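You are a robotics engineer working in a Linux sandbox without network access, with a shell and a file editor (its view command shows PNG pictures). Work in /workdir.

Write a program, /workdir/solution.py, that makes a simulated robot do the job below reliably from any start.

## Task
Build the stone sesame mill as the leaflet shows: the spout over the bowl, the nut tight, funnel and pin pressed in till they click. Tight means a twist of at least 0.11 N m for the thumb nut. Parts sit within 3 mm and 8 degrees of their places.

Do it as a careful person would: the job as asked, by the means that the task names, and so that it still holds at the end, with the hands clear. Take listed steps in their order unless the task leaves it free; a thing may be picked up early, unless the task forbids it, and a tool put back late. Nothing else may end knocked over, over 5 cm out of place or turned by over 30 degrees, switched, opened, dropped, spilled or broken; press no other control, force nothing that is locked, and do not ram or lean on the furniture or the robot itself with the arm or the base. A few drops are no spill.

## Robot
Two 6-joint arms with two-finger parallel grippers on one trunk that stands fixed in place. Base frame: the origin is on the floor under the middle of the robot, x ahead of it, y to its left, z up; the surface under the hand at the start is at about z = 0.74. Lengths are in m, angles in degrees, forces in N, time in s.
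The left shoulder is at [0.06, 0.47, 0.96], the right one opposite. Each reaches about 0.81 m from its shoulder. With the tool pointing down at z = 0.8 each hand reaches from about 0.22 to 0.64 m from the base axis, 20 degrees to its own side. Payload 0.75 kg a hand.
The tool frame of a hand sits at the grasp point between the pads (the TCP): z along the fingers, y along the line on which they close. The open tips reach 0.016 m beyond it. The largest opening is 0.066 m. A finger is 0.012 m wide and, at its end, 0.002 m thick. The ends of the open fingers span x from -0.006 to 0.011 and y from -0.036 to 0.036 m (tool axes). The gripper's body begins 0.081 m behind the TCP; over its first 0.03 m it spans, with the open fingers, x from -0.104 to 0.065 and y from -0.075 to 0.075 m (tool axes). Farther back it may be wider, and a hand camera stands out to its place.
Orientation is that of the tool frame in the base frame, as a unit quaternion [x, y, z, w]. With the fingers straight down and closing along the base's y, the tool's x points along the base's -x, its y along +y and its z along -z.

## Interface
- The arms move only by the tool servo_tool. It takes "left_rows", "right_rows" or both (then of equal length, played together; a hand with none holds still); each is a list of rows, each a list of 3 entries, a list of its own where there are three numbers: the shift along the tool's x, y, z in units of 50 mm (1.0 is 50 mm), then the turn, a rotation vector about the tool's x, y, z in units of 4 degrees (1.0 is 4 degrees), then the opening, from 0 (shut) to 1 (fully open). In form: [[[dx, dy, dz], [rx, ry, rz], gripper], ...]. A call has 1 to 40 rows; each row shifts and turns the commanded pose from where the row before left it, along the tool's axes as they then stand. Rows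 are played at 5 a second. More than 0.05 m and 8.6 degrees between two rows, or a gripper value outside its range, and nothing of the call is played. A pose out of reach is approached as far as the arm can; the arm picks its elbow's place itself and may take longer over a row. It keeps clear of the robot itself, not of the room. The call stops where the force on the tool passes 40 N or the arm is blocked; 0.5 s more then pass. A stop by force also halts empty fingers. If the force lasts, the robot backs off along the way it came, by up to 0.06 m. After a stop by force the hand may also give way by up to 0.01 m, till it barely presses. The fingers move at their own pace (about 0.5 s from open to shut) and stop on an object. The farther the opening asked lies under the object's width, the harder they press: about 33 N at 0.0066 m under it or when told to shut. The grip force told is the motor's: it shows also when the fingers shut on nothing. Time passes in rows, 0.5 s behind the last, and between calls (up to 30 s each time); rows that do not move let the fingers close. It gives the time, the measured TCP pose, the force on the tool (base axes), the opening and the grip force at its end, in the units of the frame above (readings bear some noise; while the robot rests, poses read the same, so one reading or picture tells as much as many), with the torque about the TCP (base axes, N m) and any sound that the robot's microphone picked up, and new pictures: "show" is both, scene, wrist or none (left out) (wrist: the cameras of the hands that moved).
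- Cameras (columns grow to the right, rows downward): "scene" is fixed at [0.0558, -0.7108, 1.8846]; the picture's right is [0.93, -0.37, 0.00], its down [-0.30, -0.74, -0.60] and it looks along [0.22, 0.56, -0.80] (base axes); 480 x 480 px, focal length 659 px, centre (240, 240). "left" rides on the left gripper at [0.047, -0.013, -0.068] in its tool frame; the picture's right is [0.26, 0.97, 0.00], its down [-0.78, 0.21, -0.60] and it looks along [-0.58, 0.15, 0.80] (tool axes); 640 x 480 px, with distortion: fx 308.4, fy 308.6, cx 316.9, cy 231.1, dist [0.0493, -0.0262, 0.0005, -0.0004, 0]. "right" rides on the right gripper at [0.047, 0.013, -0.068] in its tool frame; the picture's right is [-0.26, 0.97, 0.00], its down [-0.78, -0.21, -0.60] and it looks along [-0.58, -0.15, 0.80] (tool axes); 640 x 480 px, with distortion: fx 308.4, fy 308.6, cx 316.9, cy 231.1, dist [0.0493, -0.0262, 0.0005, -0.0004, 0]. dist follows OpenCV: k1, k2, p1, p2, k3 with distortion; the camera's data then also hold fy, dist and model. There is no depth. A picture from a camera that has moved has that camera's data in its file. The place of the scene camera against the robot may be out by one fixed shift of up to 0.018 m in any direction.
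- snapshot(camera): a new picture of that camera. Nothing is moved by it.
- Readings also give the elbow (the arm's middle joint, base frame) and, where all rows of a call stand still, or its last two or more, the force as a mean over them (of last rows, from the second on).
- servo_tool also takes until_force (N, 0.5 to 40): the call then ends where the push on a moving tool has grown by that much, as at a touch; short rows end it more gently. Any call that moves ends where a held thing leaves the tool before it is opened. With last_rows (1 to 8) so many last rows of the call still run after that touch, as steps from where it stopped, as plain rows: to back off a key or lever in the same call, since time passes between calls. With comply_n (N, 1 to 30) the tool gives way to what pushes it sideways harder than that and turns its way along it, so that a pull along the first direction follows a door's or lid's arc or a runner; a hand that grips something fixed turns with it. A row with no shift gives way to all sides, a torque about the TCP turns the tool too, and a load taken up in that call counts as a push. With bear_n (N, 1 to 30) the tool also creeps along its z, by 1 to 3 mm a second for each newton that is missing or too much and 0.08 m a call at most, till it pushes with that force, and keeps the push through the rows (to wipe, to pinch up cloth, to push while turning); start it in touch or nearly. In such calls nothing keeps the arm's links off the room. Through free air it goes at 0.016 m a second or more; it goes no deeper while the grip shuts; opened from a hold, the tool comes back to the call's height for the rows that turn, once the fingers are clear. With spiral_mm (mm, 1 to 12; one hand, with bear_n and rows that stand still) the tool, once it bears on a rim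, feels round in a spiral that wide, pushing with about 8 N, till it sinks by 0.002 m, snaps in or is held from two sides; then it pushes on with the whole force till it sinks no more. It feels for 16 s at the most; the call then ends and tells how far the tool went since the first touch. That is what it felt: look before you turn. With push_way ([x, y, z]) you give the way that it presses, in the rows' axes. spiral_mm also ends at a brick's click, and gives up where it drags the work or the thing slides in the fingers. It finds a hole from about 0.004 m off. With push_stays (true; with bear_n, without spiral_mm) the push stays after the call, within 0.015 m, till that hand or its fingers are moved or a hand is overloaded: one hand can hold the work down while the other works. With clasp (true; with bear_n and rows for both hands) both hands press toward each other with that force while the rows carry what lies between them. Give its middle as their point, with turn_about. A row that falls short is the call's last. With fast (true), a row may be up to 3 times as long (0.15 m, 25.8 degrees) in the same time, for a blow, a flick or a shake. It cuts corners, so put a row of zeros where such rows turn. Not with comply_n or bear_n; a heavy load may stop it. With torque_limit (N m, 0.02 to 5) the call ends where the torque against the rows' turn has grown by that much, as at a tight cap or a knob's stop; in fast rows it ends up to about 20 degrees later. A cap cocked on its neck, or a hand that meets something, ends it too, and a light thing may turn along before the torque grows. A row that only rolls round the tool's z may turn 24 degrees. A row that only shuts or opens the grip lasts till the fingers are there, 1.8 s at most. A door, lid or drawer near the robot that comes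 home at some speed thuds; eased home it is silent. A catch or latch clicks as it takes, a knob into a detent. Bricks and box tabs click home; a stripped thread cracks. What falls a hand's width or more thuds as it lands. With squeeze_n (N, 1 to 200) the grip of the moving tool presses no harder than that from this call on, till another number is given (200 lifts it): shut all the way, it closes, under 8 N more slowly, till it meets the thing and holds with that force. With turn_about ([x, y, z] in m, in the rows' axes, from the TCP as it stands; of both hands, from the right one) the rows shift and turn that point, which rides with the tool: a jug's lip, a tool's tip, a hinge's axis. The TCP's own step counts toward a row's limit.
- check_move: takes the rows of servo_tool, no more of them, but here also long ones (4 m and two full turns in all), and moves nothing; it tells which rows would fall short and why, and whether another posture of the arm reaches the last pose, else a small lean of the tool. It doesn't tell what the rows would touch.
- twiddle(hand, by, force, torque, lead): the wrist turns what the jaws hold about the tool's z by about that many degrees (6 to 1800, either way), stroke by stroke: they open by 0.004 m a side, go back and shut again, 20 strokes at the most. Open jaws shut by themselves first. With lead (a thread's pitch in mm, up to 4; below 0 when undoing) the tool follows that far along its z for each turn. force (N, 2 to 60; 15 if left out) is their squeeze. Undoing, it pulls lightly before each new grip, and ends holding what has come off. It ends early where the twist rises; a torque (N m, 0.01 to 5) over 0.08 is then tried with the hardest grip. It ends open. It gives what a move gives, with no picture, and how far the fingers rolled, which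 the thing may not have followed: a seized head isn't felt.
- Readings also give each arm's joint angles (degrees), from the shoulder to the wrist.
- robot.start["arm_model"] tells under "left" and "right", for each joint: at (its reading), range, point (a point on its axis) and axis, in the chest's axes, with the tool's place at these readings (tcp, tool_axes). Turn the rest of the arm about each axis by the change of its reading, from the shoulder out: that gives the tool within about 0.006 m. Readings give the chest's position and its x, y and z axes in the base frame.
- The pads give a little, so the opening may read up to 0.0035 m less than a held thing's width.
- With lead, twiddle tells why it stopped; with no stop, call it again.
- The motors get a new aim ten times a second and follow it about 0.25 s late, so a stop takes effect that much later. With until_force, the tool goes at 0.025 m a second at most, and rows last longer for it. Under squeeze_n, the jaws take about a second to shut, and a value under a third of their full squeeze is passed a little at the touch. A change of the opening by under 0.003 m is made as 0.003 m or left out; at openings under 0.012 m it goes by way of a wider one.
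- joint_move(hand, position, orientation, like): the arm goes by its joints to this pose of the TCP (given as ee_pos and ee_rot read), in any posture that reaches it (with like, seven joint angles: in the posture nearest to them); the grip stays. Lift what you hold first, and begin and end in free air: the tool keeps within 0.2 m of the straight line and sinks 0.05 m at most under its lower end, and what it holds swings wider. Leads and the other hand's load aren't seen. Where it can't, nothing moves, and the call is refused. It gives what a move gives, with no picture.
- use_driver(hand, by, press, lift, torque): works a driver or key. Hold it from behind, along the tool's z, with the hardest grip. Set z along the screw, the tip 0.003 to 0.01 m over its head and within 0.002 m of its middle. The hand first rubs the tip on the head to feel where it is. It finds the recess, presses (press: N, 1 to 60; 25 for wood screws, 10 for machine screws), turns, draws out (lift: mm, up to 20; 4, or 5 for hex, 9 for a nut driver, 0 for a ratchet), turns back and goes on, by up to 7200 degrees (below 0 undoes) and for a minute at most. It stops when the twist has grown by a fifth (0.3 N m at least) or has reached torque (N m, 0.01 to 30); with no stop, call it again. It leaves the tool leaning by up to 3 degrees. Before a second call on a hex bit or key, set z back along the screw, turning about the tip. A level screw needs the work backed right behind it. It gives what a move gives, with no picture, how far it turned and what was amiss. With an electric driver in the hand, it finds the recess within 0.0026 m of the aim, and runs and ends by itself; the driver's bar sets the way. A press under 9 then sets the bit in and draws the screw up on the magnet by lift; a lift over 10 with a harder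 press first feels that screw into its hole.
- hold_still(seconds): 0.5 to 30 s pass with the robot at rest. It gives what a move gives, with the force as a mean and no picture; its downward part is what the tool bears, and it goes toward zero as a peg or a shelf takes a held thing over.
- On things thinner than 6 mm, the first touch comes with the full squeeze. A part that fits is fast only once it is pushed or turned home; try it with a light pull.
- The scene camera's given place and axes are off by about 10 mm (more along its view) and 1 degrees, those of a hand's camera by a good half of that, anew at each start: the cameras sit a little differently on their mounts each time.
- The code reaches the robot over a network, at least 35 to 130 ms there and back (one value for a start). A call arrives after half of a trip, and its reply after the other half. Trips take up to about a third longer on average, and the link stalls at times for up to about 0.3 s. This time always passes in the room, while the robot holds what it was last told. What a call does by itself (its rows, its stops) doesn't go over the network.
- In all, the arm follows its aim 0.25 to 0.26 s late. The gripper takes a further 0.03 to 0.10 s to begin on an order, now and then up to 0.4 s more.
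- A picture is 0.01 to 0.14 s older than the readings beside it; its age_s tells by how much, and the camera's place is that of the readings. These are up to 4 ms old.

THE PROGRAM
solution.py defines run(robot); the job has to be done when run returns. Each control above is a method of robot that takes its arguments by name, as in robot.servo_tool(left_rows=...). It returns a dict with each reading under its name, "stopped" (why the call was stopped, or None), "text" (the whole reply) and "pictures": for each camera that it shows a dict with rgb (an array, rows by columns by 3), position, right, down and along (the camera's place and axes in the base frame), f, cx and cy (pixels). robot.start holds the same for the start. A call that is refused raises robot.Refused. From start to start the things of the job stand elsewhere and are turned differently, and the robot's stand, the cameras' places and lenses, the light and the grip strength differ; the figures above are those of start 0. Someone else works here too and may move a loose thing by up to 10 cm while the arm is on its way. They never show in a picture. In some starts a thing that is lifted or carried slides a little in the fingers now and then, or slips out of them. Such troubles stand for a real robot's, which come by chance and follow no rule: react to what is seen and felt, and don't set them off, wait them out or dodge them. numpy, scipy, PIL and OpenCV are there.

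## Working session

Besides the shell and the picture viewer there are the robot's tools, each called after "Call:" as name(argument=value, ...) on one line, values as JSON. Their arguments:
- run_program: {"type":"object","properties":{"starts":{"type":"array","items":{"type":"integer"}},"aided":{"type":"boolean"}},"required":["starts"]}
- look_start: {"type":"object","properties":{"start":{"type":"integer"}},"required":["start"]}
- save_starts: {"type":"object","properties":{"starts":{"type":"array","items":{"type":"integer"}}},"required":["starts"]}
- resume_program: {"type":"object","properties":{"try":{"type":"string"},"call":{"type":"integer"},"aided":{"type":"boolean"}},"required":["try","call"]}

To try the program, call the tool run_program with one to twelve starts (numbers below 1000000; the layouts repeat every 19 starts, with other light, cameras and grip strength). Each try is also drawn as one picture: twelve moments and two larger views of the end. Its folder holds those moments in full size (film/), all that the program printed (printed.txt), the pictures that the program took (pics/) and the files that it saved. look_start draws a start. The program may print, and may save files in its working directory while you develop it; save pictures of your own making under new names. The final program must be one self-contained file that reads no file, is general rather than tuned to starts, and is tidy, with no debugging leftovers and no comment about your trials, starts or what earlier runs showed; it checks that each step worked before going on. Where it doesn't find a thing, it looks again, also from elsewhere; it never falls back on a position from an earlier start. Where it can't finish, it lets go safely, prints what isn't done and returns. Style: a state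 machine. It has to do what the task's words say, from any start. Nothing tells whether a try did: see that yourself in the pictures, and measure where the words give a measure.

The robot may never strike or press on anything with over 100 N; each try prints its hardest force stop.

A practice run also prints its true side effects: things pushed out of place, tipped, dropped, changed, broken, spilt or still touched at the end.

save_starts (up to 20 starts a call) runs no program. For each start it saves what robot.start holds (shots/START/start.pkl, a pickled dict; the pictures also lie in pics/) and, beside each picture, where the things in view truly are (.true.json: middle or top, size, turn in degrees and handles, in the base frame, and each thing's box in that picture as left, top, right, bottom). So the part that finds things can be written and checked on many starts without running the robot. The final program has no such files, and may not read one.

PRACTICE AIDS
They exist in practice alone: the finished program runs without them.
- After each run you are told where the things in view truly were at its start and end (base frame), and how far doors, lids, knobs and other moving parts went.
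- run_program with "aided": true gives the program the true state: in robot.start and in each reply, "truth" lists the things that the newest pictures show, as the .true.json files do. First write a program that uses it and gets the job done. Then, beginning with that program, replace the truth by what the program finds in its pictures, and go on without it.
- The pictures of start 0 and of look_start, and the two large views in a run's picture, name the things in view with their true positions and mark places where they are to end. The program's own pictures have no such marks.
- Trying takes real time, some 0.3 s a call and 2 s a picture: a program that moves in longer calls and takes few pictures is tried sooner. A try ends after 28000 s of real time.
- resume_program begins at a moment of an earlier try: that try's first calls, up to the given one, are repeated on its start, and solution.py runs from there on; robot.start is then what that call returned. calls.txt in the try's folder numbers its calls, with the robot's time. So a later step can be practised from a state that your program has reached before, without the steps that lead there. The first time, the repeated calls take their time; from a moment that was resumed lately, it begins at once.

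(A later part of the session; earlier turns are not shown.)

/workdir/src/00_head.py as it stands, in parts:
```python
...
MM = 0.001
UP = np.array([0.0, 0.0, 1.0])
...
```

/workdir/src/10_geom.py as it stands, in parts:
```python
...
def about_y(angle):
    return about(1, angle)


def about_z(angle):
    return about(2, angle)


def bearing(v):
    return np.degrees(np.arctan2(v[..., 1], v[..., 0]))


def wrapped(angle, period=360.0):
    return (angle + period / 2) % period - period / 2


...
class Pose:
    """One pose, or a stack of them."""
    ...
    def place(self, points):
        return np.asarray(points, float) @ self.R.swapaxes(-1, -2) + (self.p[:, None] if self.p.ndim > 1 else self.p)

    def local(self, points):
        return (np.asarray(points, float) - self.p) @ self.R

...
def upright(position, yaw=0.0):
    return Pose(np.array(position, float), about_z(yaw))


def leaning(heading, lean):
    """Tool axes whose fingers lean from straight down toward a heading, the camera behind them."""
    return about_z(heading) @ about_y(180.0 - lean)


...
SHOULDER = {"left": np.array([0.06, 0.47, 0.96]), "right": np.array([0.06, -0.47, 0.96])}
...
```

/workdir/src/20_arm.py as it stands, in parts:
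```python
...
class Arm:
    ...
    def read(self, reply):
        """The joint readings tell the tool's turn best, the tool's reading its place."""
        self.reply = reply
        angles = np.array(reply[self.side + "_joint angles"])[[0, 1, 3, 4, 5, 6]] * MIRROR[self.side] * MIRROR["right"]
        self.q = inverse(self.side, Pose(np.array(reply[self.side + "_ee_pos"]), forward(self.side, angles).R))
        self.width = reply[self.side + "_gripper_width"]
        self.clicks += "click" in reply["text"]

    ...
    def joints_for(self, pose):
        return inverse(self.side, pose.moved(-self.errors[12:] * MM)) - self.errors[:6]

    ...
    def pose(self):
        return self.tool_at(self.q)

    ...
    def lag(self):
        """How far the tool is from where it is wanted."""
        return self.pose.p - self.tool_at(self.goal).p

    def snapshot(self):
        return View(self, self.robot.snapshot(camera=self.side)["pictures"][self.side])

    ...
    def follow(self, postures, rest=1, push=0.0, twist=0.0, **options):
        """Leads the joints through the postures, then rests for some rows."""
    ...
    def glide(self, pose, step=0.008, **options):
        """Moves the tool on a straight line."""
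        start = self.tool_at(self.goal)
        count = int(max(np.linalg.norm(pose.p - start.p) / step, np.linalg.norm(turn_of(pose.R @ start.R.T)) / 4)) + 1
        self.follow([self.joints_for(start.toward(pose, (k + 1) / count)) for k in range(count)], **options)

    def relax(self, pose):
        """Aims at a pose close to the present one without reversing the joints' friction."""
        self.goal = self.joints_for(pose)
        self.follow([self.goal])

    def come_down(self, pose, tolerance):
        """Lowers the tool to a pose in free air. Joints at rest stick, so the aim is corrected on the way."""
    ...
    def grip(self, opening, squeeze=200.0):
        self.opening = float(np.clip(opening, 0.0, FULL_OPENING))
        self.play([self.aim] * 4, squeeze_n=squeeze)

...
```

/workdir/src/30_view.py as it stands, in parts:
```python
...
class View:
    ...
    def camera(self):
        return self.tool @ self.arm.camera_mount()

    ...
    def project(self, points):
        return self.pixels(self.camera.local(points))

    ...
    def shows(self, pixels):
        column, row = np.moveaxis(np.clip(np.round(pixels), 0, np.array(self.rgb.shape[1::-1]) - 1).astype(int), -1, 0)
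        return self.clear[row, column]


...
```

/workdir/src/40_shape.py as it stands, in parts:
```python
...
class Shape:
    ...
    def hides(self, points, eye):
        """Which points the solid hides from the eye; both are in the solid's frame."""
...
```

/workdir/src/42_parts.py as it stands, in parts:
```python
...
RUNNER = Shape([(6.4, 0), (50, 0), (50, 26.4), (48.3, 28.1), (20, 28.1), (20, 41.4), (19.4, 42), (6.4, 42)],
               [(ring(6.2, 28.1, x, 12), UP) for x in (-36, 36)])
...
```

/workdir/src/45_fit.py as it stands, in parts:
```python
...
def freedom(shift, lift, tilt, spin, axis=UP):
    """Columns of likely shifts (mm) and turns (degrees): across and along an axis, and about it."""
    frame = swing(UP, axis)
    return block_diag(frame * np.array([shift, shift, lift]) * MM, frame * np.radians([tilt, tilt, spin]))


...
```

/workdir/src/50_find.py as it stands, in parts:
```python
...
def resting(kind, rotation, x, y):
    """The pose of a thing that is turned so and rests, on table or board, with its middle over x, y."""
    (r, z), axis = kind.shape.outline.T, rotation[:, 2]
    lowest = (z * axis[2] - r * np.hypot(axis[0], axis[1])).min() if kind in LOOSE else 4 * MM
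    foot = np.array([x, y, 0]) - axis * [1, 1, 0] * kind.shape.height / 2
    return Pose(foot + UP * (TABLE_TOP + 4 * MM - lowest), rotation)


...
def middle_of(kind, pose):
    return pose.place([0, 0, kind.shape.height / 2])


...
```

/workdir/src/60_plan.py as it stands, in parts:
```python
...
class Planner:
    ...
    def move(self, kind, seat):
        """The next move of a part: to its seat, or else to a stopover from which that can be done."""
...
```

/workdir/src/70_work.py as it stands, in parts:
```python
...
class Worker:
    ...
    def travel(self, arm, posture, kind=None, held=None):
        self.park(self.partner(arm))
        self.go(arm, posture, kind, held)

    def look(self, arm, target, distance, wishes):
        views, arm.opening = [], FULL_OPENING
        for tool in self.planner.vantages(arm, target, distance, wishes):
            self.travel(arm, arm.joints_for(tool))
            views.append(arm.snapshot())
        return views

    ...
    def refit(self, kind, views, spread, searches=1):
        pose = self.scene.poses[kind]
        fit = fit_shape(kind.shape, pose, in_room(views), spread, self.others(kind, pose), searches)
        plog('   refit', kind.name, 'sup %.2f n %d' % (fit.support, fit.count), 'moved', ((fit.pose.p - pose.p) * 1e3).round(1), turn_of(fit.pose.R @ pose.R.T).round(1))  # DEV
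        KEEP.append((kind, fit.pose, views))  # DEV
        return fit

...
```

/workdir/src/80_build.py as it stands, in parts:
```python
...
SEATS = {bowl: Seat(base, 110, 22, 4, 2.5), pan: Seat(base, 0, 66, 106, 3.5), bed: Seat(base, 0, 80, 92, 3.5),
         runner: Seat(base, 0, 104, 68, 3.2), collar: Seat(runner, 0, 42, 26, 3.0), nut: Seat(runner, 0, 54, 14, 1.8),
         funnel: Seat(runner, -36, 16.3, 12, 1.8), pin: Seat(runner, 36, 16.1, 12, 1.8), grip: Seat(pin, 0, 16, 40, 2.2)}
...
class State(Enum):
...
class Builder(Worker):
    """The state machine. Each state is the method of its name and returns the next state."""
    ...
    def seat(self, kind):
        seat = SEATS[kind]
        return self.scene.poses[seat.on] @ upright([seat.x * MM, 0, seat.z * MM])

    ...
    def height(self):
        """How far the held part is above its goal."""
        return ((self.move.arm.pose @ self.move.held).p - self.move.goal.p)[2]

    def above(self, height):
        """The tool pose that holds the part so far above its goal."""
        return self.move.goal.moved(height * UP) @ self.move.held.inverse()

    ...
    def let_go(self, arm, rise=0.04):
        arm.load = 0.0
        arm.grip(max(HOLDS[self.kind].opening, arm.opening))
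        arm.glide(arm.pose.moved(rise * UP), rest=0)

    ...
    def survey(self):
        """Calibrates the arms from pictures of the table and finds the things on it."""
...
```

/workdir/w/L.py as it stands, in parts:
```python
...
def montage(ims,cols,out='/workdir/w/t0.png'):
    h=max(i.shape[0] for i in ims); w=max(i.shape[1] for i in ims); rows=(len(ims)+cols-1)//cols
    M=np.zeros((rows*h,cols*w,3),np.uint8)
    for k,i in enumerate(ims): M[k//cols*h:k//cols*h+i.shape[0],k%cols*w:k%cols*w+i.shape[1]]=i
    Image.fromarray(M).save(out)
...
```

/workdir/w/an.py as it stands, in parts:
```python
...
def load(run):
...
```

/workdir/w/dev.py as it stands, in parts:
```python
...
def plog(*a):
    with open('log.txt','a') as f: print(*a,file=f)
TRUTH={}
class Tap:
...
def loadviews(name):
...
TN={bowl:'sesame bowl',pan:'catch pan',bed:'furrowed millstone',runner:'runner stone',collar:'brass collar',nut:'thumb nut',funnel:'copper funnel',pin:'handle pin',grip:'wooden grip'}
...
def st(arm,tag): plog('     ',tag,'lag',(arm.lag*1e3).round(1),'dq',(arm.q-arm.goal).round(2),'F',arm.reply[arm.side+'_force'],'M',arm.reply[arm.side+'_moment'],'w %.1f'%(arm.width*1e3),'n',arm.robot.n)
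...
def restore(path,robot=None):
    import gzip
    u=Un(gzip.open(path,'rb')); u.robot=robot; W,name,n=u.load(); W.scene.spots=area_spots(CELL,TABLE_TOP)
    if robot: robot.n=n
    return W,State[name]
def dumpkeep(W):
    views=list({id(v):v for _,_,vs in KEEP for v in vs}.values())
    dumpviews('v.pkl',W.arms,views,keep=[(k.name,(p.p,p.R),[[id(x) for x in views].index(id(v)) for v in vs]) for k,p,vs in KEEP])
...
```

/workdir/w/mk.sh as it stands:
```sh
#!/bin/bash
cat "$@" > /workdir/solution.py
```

View /workdir/w/t0.png

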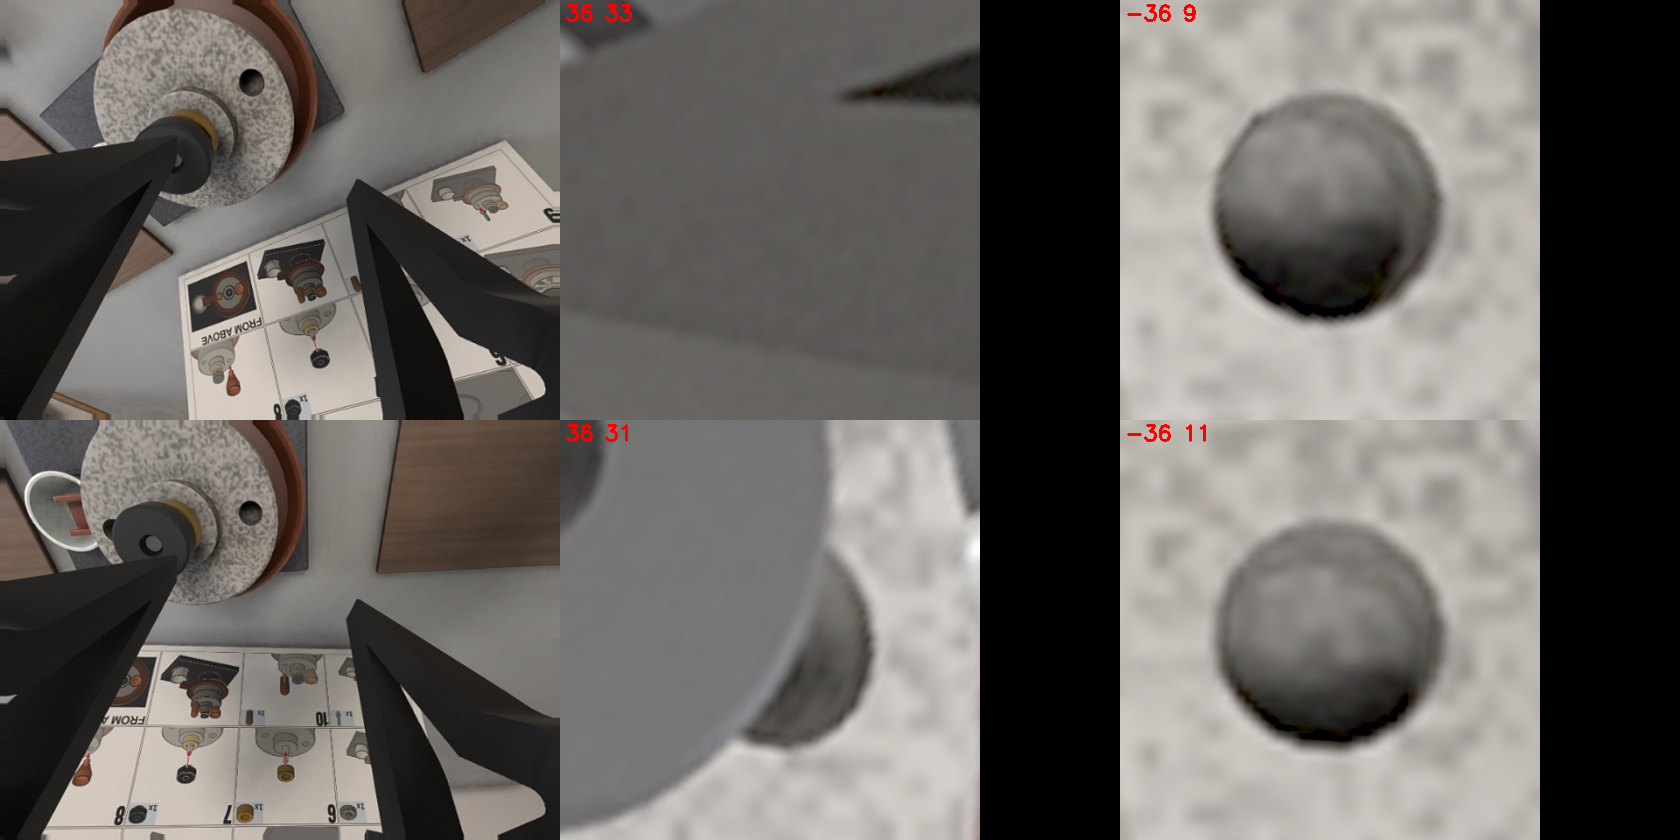

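```bash
cd /workdir; cat > w/e8.py <<'EOF'
def tr(W,name=None):
    W.robot.snapshot(camera=W.move.arm.side); t=TRUTH[name or TN[W.kind]]; return '%s tilt %s %s'%(t['centre'],t['tilt'],t['foot_top_z'])
def xpress(self):
    arm=self.move.arm; plog(tr(self))
    if self.kind is pin:
        c=arm.clicks; arm.relax(self.above(self.height()-1*MM))
        for push in (3,6,8,10,12,14,16,18,21,24):
            arm.follow([arm.goal],push=push,rest=2); st(arm,'push %d h %.1f '%(push,self.height()*1e3)+tr(self))
            if arm.clicks>c: break
            if arm.lag[2]<-3*MM: arm.relax(self.above(self.height()-1*MM))
    return State.RELEASE
oldverify=Builder.verify
def xverify(W):
    if W.kind is not funnel: return oldverify(W)
    plog(tr(W)); arm=W.move.arm=W.arms[0]; seat=W.seat(funnel); W.scene.poses[funnel]=seat
    views=W.look(arm,middle_of(funnel,seat),.12,[(-35,30),(35,30)])
    fit=W.refit(funnel,views,freedom(1.5,3,.5,1),2)
    top=fit.pose.place([0,0,.0437]); R=leaning(bearing(top-SHOULDER['left']),14); c=arm.clicks
    R=leaning(bearing(seat.R[:,0]),14)
    tool=lambda h: Pose(top+h*UP-R@[.003,0,.004],R)
    arm.opening=.044; W.travel(arm,arm.joints_for(tool(.04))); plog(arm.goal); arm.come_down(tool(-.001),1.0*MM)
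    arm.grip(0,200)
    for push in (3,6,8,10,12,14,16,18,20):
        arm.follow([arm.goal],push=push,rest=2); st(arm,'push %d '%push+tr(W))
        if arm.clicks>c or arm.lag[2]<-3*MM: break
    arm.relax(arm.pose); arm.grip(.044); arm.glide(tool(.04)); plog(tr(W))
    if arm.clicks==c:
        R=leaning(bearing(top-SHOULDER['left']),12)
        tool=lambda h: Pose(top+h*UP-R@[.0033,0,-.002],R)
        arm.opening=0; W.travel(arm,arm.joints_for(tool(.05))); plog(arm.goal); arm.come_down(tool(.004),1.0*MM); arm.glide(tool(-.001),step=.002)
        for push in (3,6,8,10,12,14,16,18,21,24,27):
            arm.follow([arm.goal],push=push,rest=2); st(arm,'wedge %d '%push+tr(W))
            if arm.clicks>c: break
        arm.glide(tool(.05)); plog(tr(W))
    return oldverify(W)
Builder.press=xpress; Builder.verify=xverify
def run(robot):
    robot=Tap(robot)
    W,state=restore('/workdir/runs/020_start3/ck/603_RECOVER_thumb.pkl',robot); W.alignments=0
    W.let_go(W.move.arm); W.built.append(nut); W.scene.poses[nut]=W.seat(nut)
    SEATS[funnel]=replace(SEATS[funnel],x=36); SEATS[pin]=replace(SEATS[pin],x=-36)
    robot.snapshot(camera='scene'); t=TRUTH['handle pin']; plog(t)
    c=np.array(t['centre']); W.scene.poses[pin]=resting(pin,about_z(0)@about_y(t['tilt']),c[0]+.002,c[1]+.002)
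    try: W.run(State.CHOOSE)
    finally: dumpkeep(W)
EOF
w/mk.sh src/*.py w/dev.py w/e8.py
```

```text
(no output)
```

Call:
resume_program(try="020_start3", call=603, aided=true)

```text
start 3: the program ran to its end; ended at 1722 s after 99 calls; force stops 1, the hardest at 40 N; side effects: none; picture: runs/026_start3/film.png
truly, at the start (base frame, m): mill base middle [0.42, 0.008, 0.826], turned -89.0 degrees; sesame bowl middle [0.26, 0.041, 0.757], turned -34.0 degrees; catch pan middle [0.325, 0.344, 0.756], turned -91.0 degrees; furrowed millstone middle [0.533, 0.381, 0.764], turned -166.0 degrees; runner stone middle [0.491, 0.231, 0.769], turned 93.0 degrees; brass collar middle [0.484, -0.178, 0.754], turned 14.0 degrees; wooden grip middle [0.454, -0.367, 0.771], turned 6.0 degrees; thumb nut middle [0.272, -0.042, 0.748], turned 12.0 degrees; copper funnel middle [0.27, -0.095, 0.752], turned 47.0 degrees; handle pin middle [0.379, -0.287, 0.756], turned -44.0 degrees; mill fittings board middle [0.405, -0.265, 0.751], turned -90.0 degrees; millstone board middle [0.376, 0.332, 0.744], turned -91.0 degrees; sesame mill leaflet middle [0.693, 0.034, 0.873], turned -96.0 degrees
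truly, at the end (base frame, m): mill base middle [0.42, 0.008, 0.826], turned -89.0 degrees; sesame bowl middle [0.422, -0.067, 0.779], turned 62.0 degrees; catch pan middle [0.42, 0.029, 0.814], turned -90.0 degrees; furrowed millstone middle [0.42, 0.043, 0.838], turned 90.0 degrees; runner stone middle [0.42, 0.043, 0.865], turned 92.0 degrees; brass collar middle [0.42, 0.044, 0.892], turned -28.0 degrees; wooden grip middle [0.454, -0.367, 0.771], turned 6.0 degrees; thumb nut middle [0.42, 0.043, 0.907], turned -11.0 degrees; copper funnel middle [0.421, 0.007, 0.882], turned 146.0 degrees; handle pin middle [0.376, -0.29, 0.756], turned -120.0 degrees; sesame mill leaflet middle [0.693, 0.034, 0.873], turned -96.0 degrees; mill fittings board middle [0.405, -0.265, 0.751], turned -90.0 degrees; millstone board middle [0.376, 0.332, 0.744], turned -91.0 degrees
```

```bash
cd /workdir; sed -n '/^ENTER/,$p' runs/026_start3/log.txt | grep -v "down " | sed 's/dq \[[^]]*\]//; s/ M \[[^]]*\]//' | cut -c1-190
```

```text
ENTER funnel n 628 t 36
      probe 0 0 h 1.8 lag [-1.  -0.3 -2.2]  F [0.8, 0.6, 5.7] w 33.5 n 631
PRESS funnel n 631 t 41
[0.422, 0.008, 0.883] tilt 1 [0.861, 0.906]
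RELEASE funnel n 632 t 42
      eased lag [0.2 0.6 0.9]  F [2.0, 0.5, 6.6] w 33.5 n 633
VERIFY funnel n 635 t 46
[0.422, 0.007, 0.883] tilt 0 [0.861, 0.905]
   refit funnel sup 0.47 n 156 moved [-0.6 -0.2  1.7] [0.1 0.4 0. ]
[-50.3216  54.0021  35.378   -7.0443  77.7625  39.4232]
      push 3 [0.422, 0.008, 0.883] tilt 0 [0.861, 0.905] lag [-0.1  0.4  1.7]  F [-1.8, 3.7, 7.9] w 32.8 n 653
      push 6 [0.421, 0.008, 0.883] tilt 0 [0.861, 0.905] lag [-0.2  0.5  1.5]  F [3.9, -3.9, 11.9] w 32.8 n 655
      push 8 [0.421, 0.008, 0.883] tilt 0 [0.861, 0.905] lag [-0.3  0.6  1.3]  F [-3.3, 2.8, 13.0] w 32.8 n 657
      push 10 [0.421, 0.008, 0.883] tilt 1 [0.86, 0.905] lag [-0.4  0.6  0.5]  F [4.6, -5.7, 15.7] w 32.8 n 659
   call 660 servo_tool ['heard: snap']
      push 12 [0.422, 0.008, 0.882] tilt 1 [0.86, 0.905] lag [-0.2  1.3 -0.2]  F [5.0, -6.7, 16.6] w 32.8 n 661
      push 14 [0.422, 0.008, 0.882] tilt 1 [0.859, 0.905] lag [-0.2  1.4 -0.3]  F [-2.2, 1.2, 16.1] w 32.8 n 663
      push 16 [0.422, 0.008, 0.882] tilt 1 [0.859, 0.905] lag [-0.3  1.4 -0.4]  F [4.1, -6.4, 21.0] w 32.8 n 665
      push 18 [0.422, 0.008, 0.882] tilt 1 [0.859, 0.905] lag [-0.4  1.5 -0.5]  F [0.5, -1.4, 19.5] w 32.8 n 667
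      push 20 [0.422, 0.008, 0.882] tilt 1 [0.859, 0.905] lag [-0.6  1.7 -0.8]  F [-3.4, 1.9, 20.1] w 33.1 n 669
[0.422, 0.008, 0.882] tilt 0 [0.86, 0.904]
[-53.0301  54.053   34.1979   1.3773  78.1039   2.1697]
      wedge 3 [0.422, 0.007, 0.882] tilt 0 [0.86, 0.904] lag [ 1.1 -1.1  2. ]  F [-0.5, 0.9, 7.8] w 0.0 n 685
      wedge 6 [0.422, 0.007, 0.882] tilt 0 [0.86, 0.904] lag [ 1.1 -1.1  1.9]  F [8.8, -11.6, 13.5] w 0.0 n 687
      wedge 8 [0.422, 0.008, 0.882] tilt 0 [0.86, 0.904] lag [ 1.  -0.5  2.1]  F [-1.7, 2.3, 11.0] w 0.0 n 689
      wedge 10 [0.422, 0.008, 0.882] tilt 0 [0.86, 0.904] lag [ 1.  -0.5  2.1]  F [-2.5, 2.8, 10.7] w 0.0 n 691
      wedge 12 [0.422, 0.008, 0.882] tilt 0 [0.86, 0.904] lag [ 0.9 -0.5  2.1]  F [-0.1, 0.9, 14.8] w 0.0 n 693
      wedge 14 [0.422, 0.008, 0.882] tilt 0 [0.86, 0.904] lag [ 0.9 -0.6  2. ]  F [3.5, -5.1, 17.0] w 0.0 n 695
      wedge 16 [0.422, 0.008, 0.882] tilt 0 [0.86, 0.904] lag [ 0.8 -0.5  2. ]  F [0.1, -1.1, 18.3] w 0.0 n 697
      wedge 18 [0.421, 0.008, 0.882] tilt 0 [0.86, 0.904] lag [ 0.7 -0.4  2. ]  F [3.7, -4.6, 20.7] w 0.0 n 699
      wedge 21 [0.421, 0.008, 0.882] tilt 0 [0.86, 0.904] lag [ 0.5 -0.3  2. ]  F [2.6, -2.9, 21.4] w 0.0 n 701
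   call 702 servo_tool ['stopped in row 3 (left hand): the force on the tool passed its limit at 40 N (the readings are from after the stop); the commanded pose is now the measured one']
TROUBLE the left arm was stopped: stopped in row 3 (left hand): the force on the tool passed its limit at 40 N (the readings are from after the stop); the commanded pose is now the measured 
RECOVER funnel n 702 t 132
```

```bash
cd /workdir; export OMP_NUM_THREADS=1; cat > w/t.py <<'EOF'
exec(open('w/L.py').read())
def top(v,P,n=400,half=.052,z=.0281):
    g=np.linspace(-half,half,n); X,Y=np.meshgrid(g,-g); pts=P.place(np.stack([X,Y,np.full_like(X,z)],-1).reshape(-1,3)).reshape(n,n,3)
    im=cv2.remap(v.rgb,v.project(pts).astype(np.float32),None,cv2.INTER_CUBIC).astype(np.float32)
    b=cv2.GaussianBlur(im,(0,0),25); return np.clip(128+(im/b-1)*330,0,255).astype(np.uint8)
ims=[]
for run in ('020_start3','020_start1','018_start3','018_start8'):
    try: arms,V,D=loadviews('runs/%s/v.pkl'%run); _,_,S=loadviews('runs/%s/survey.pkl'%run)
    except Exception as e: print(run,e); continue
    K=[k for k in D['keep'] if k[0]=='runner stone']
    if not K: print(run,'none'); continue
    n,p,ix=K[0]; P=Pose(*p); yaw=S['truth']['runner stone']['yaw']
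    if abs(wrapped(bearing(P.R[:,0])-yaw))>90: P=P@upright([0,0,0],180)
    print(run,yaw)
    ims+=[top(V[i],P) for i in ix[:2]]
montage(ims,4)
EOF
python3 w/t.py
```

```text
020_start3 93.0
020_start1 -86.0
018_start3 93.0
018_start8 -82.0
```

View /workdir/w/t0.png

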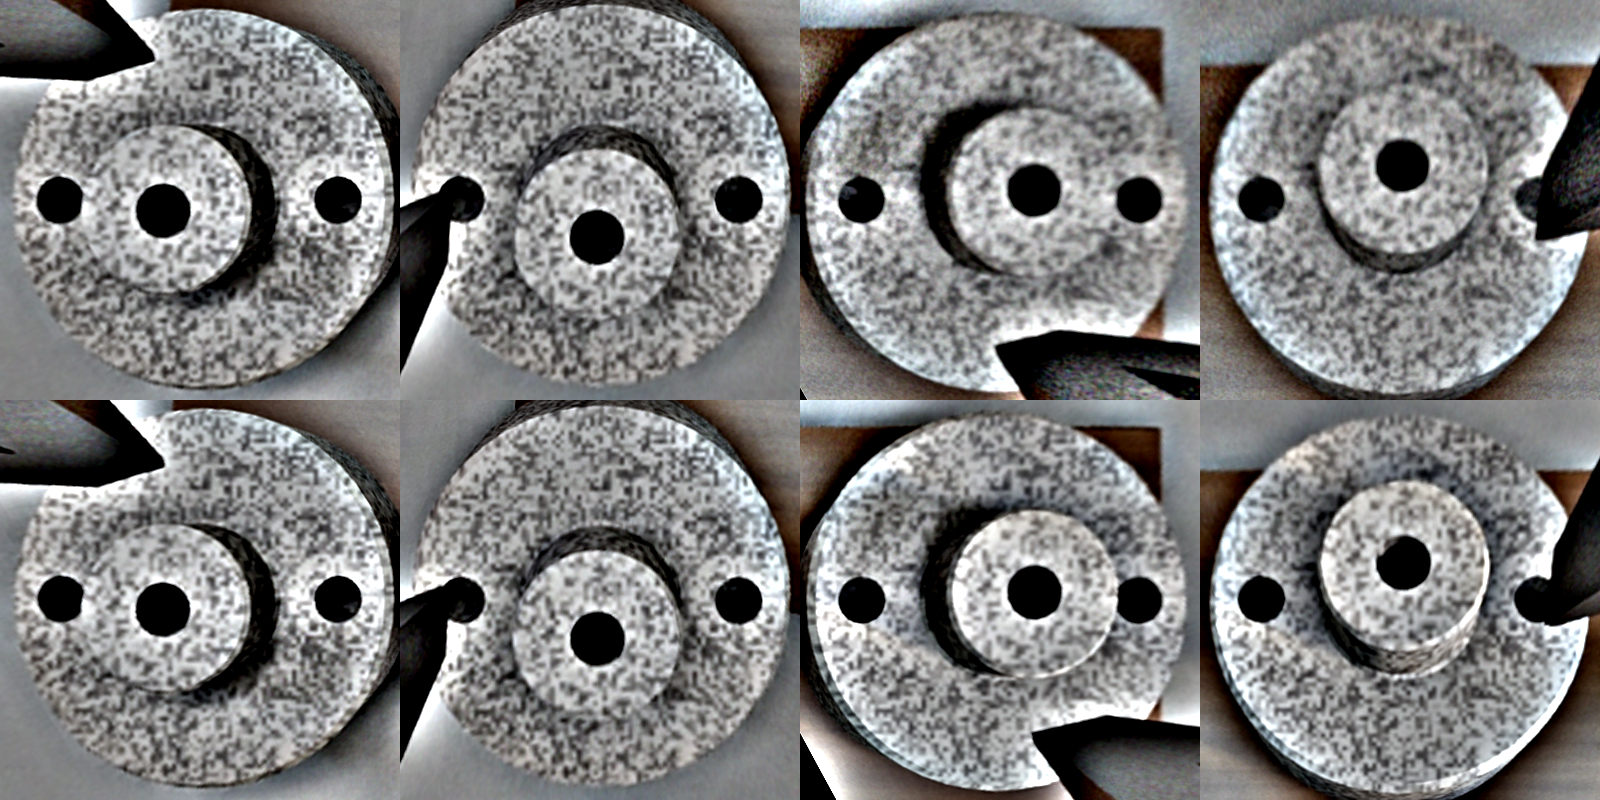

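```bash
cd /workdir; export OMP_NUM_THREADS=1; cat > w/fleck.py <<'EOF'
exec(open('w/L.py').read())
GT=pickle.load(open('w/gt.pkl','rb'))
g=np.arange(-48,48.1,.5); X,Y=np.meshgrid(g,g); Rr=np.hypot(X,Y); ringm=(Rr>23)&(Rr<46)&(np.hypot(np.abs(X)-36,Y)>10)
def top(v,P):
    loc=np.stack([X,Y,np.full_like(X,28.1)],-1).reshape(-1,3)*MM; px=v.project(P.place(loc)); ok=(v.shows(px)&~RUNNER.hides(loc,P.local(v.camera.p))).reshape(X.shape)&(Rr>20.5)&(Rr<48)&(np.hypot(np.abs(X)-36,Y)>7)
    im=np.log(cv2.remap(v.rgb,px.reshape(*X.shape,2).astype(np.float32),None,cv2.INTER_LINEAR).mean(2)+4); w=ok*1.
    bl=lambda s: cv2.GaussianBlur(im*w,(0,0),s*2)/(cv2.GaussianBlur(w,(0,0),s*2)+1e-6)
    d=bl(1.2)-bl(3.); m=ringm&(cv2.erode(np.uint8(ok),np.ones((9,9)))>0)
    return d*m/(d[m].std()+1e-9),m
S=[]
for run in ('020_start3','020_start1','018_start8'):
    arms,V,D=loadviews('runs/%s/v.pkl'%run); _,_,Sv=loadviews('runs/%s/survey.pkl'%run)
    n,p,ix=[k for k in D['keep'] if k[0]=='runner stone'][0]; P=Pose(*p); yaw=Sv['truth']['runner stone']['yaw']
    if abs(wrapped(bearing(P.R[:,0])-yaw))>90: P=P@upright([0,0,0],180)
    S+=[top(V[i],P) for i in ix[:2]]
cor=lambda a,b: (a[0]*b[0]).sum()/(a[1]&b[1]).sum()
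print(np.array([[cor(a,b) for b in S] for a in S]).round(2)); print([round(cor(S[0],(b[0][::-1,::-1],b[1][::-1,::-1])),2) for b in S])
T=sum(s[0] for s in S)/(sum(s[1]*1. for s in S)+.5); A=(T[::-1,::-1]-T)*ringm
pk=np.argwhere((A==ndimage.maximum_filter(A,11))&(A>0)); pk=sorted(pk,key=lambda p:-A[tuple(p)])[:20]
print([(int(round(g[c])),int(round(g[r]))) for r,c in pk],[round(A[r,c],1) for r,c in pk])
EOF
python3 w/fleck.py
```

```text
[[1.   0.83 0.66 0.8  0.73 0.77]
 [0.83 1.   0.75 0.88 0.82 0.84]
 [0.66 0.75 1.   0.73 0.92 0.69]
 [0.8  0.88 0.73 1.   0.8  0.94]
 [0.73 0.82 0.92 0.8  1.   0.82]
 [0.77 0.84 0.69 0.94 0.82 1.  ]]
[np.float64(-0.01), np.float64(0.01), np.float64(0.3), np.float64(0.03), np.float64(0.2), np.float64(0.0)]
[(20, -24), (10, 34), (28, -12), (-12, -26), (29, 22), (29, 13), (1, 30), (8, 24), (2, 38), (-4, -30), (18, 15), (-32, 18), (22, 26), (-26, -24), (-11, -38), (36, 13), (-22, 8), (-8, 22), (-14, 30), (-26, -7)] [np.float64(3.7), np.float64(3.6), np.float64(3.6), np.float64(3.6), np.float64(3.4), np.float64(3.3), np.float64(3.1), np.float64(3.0), np.float64(3.0), np.float64(2.9), np.float64(2.8), np.float64(2.8), np.float64(2.8), np.float64(2.8), np.float64(2.7), np.float64(2.7), np.float64(2.6), np.float64(2.5), np.float64(2.5), np.float64(2.4)]
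```

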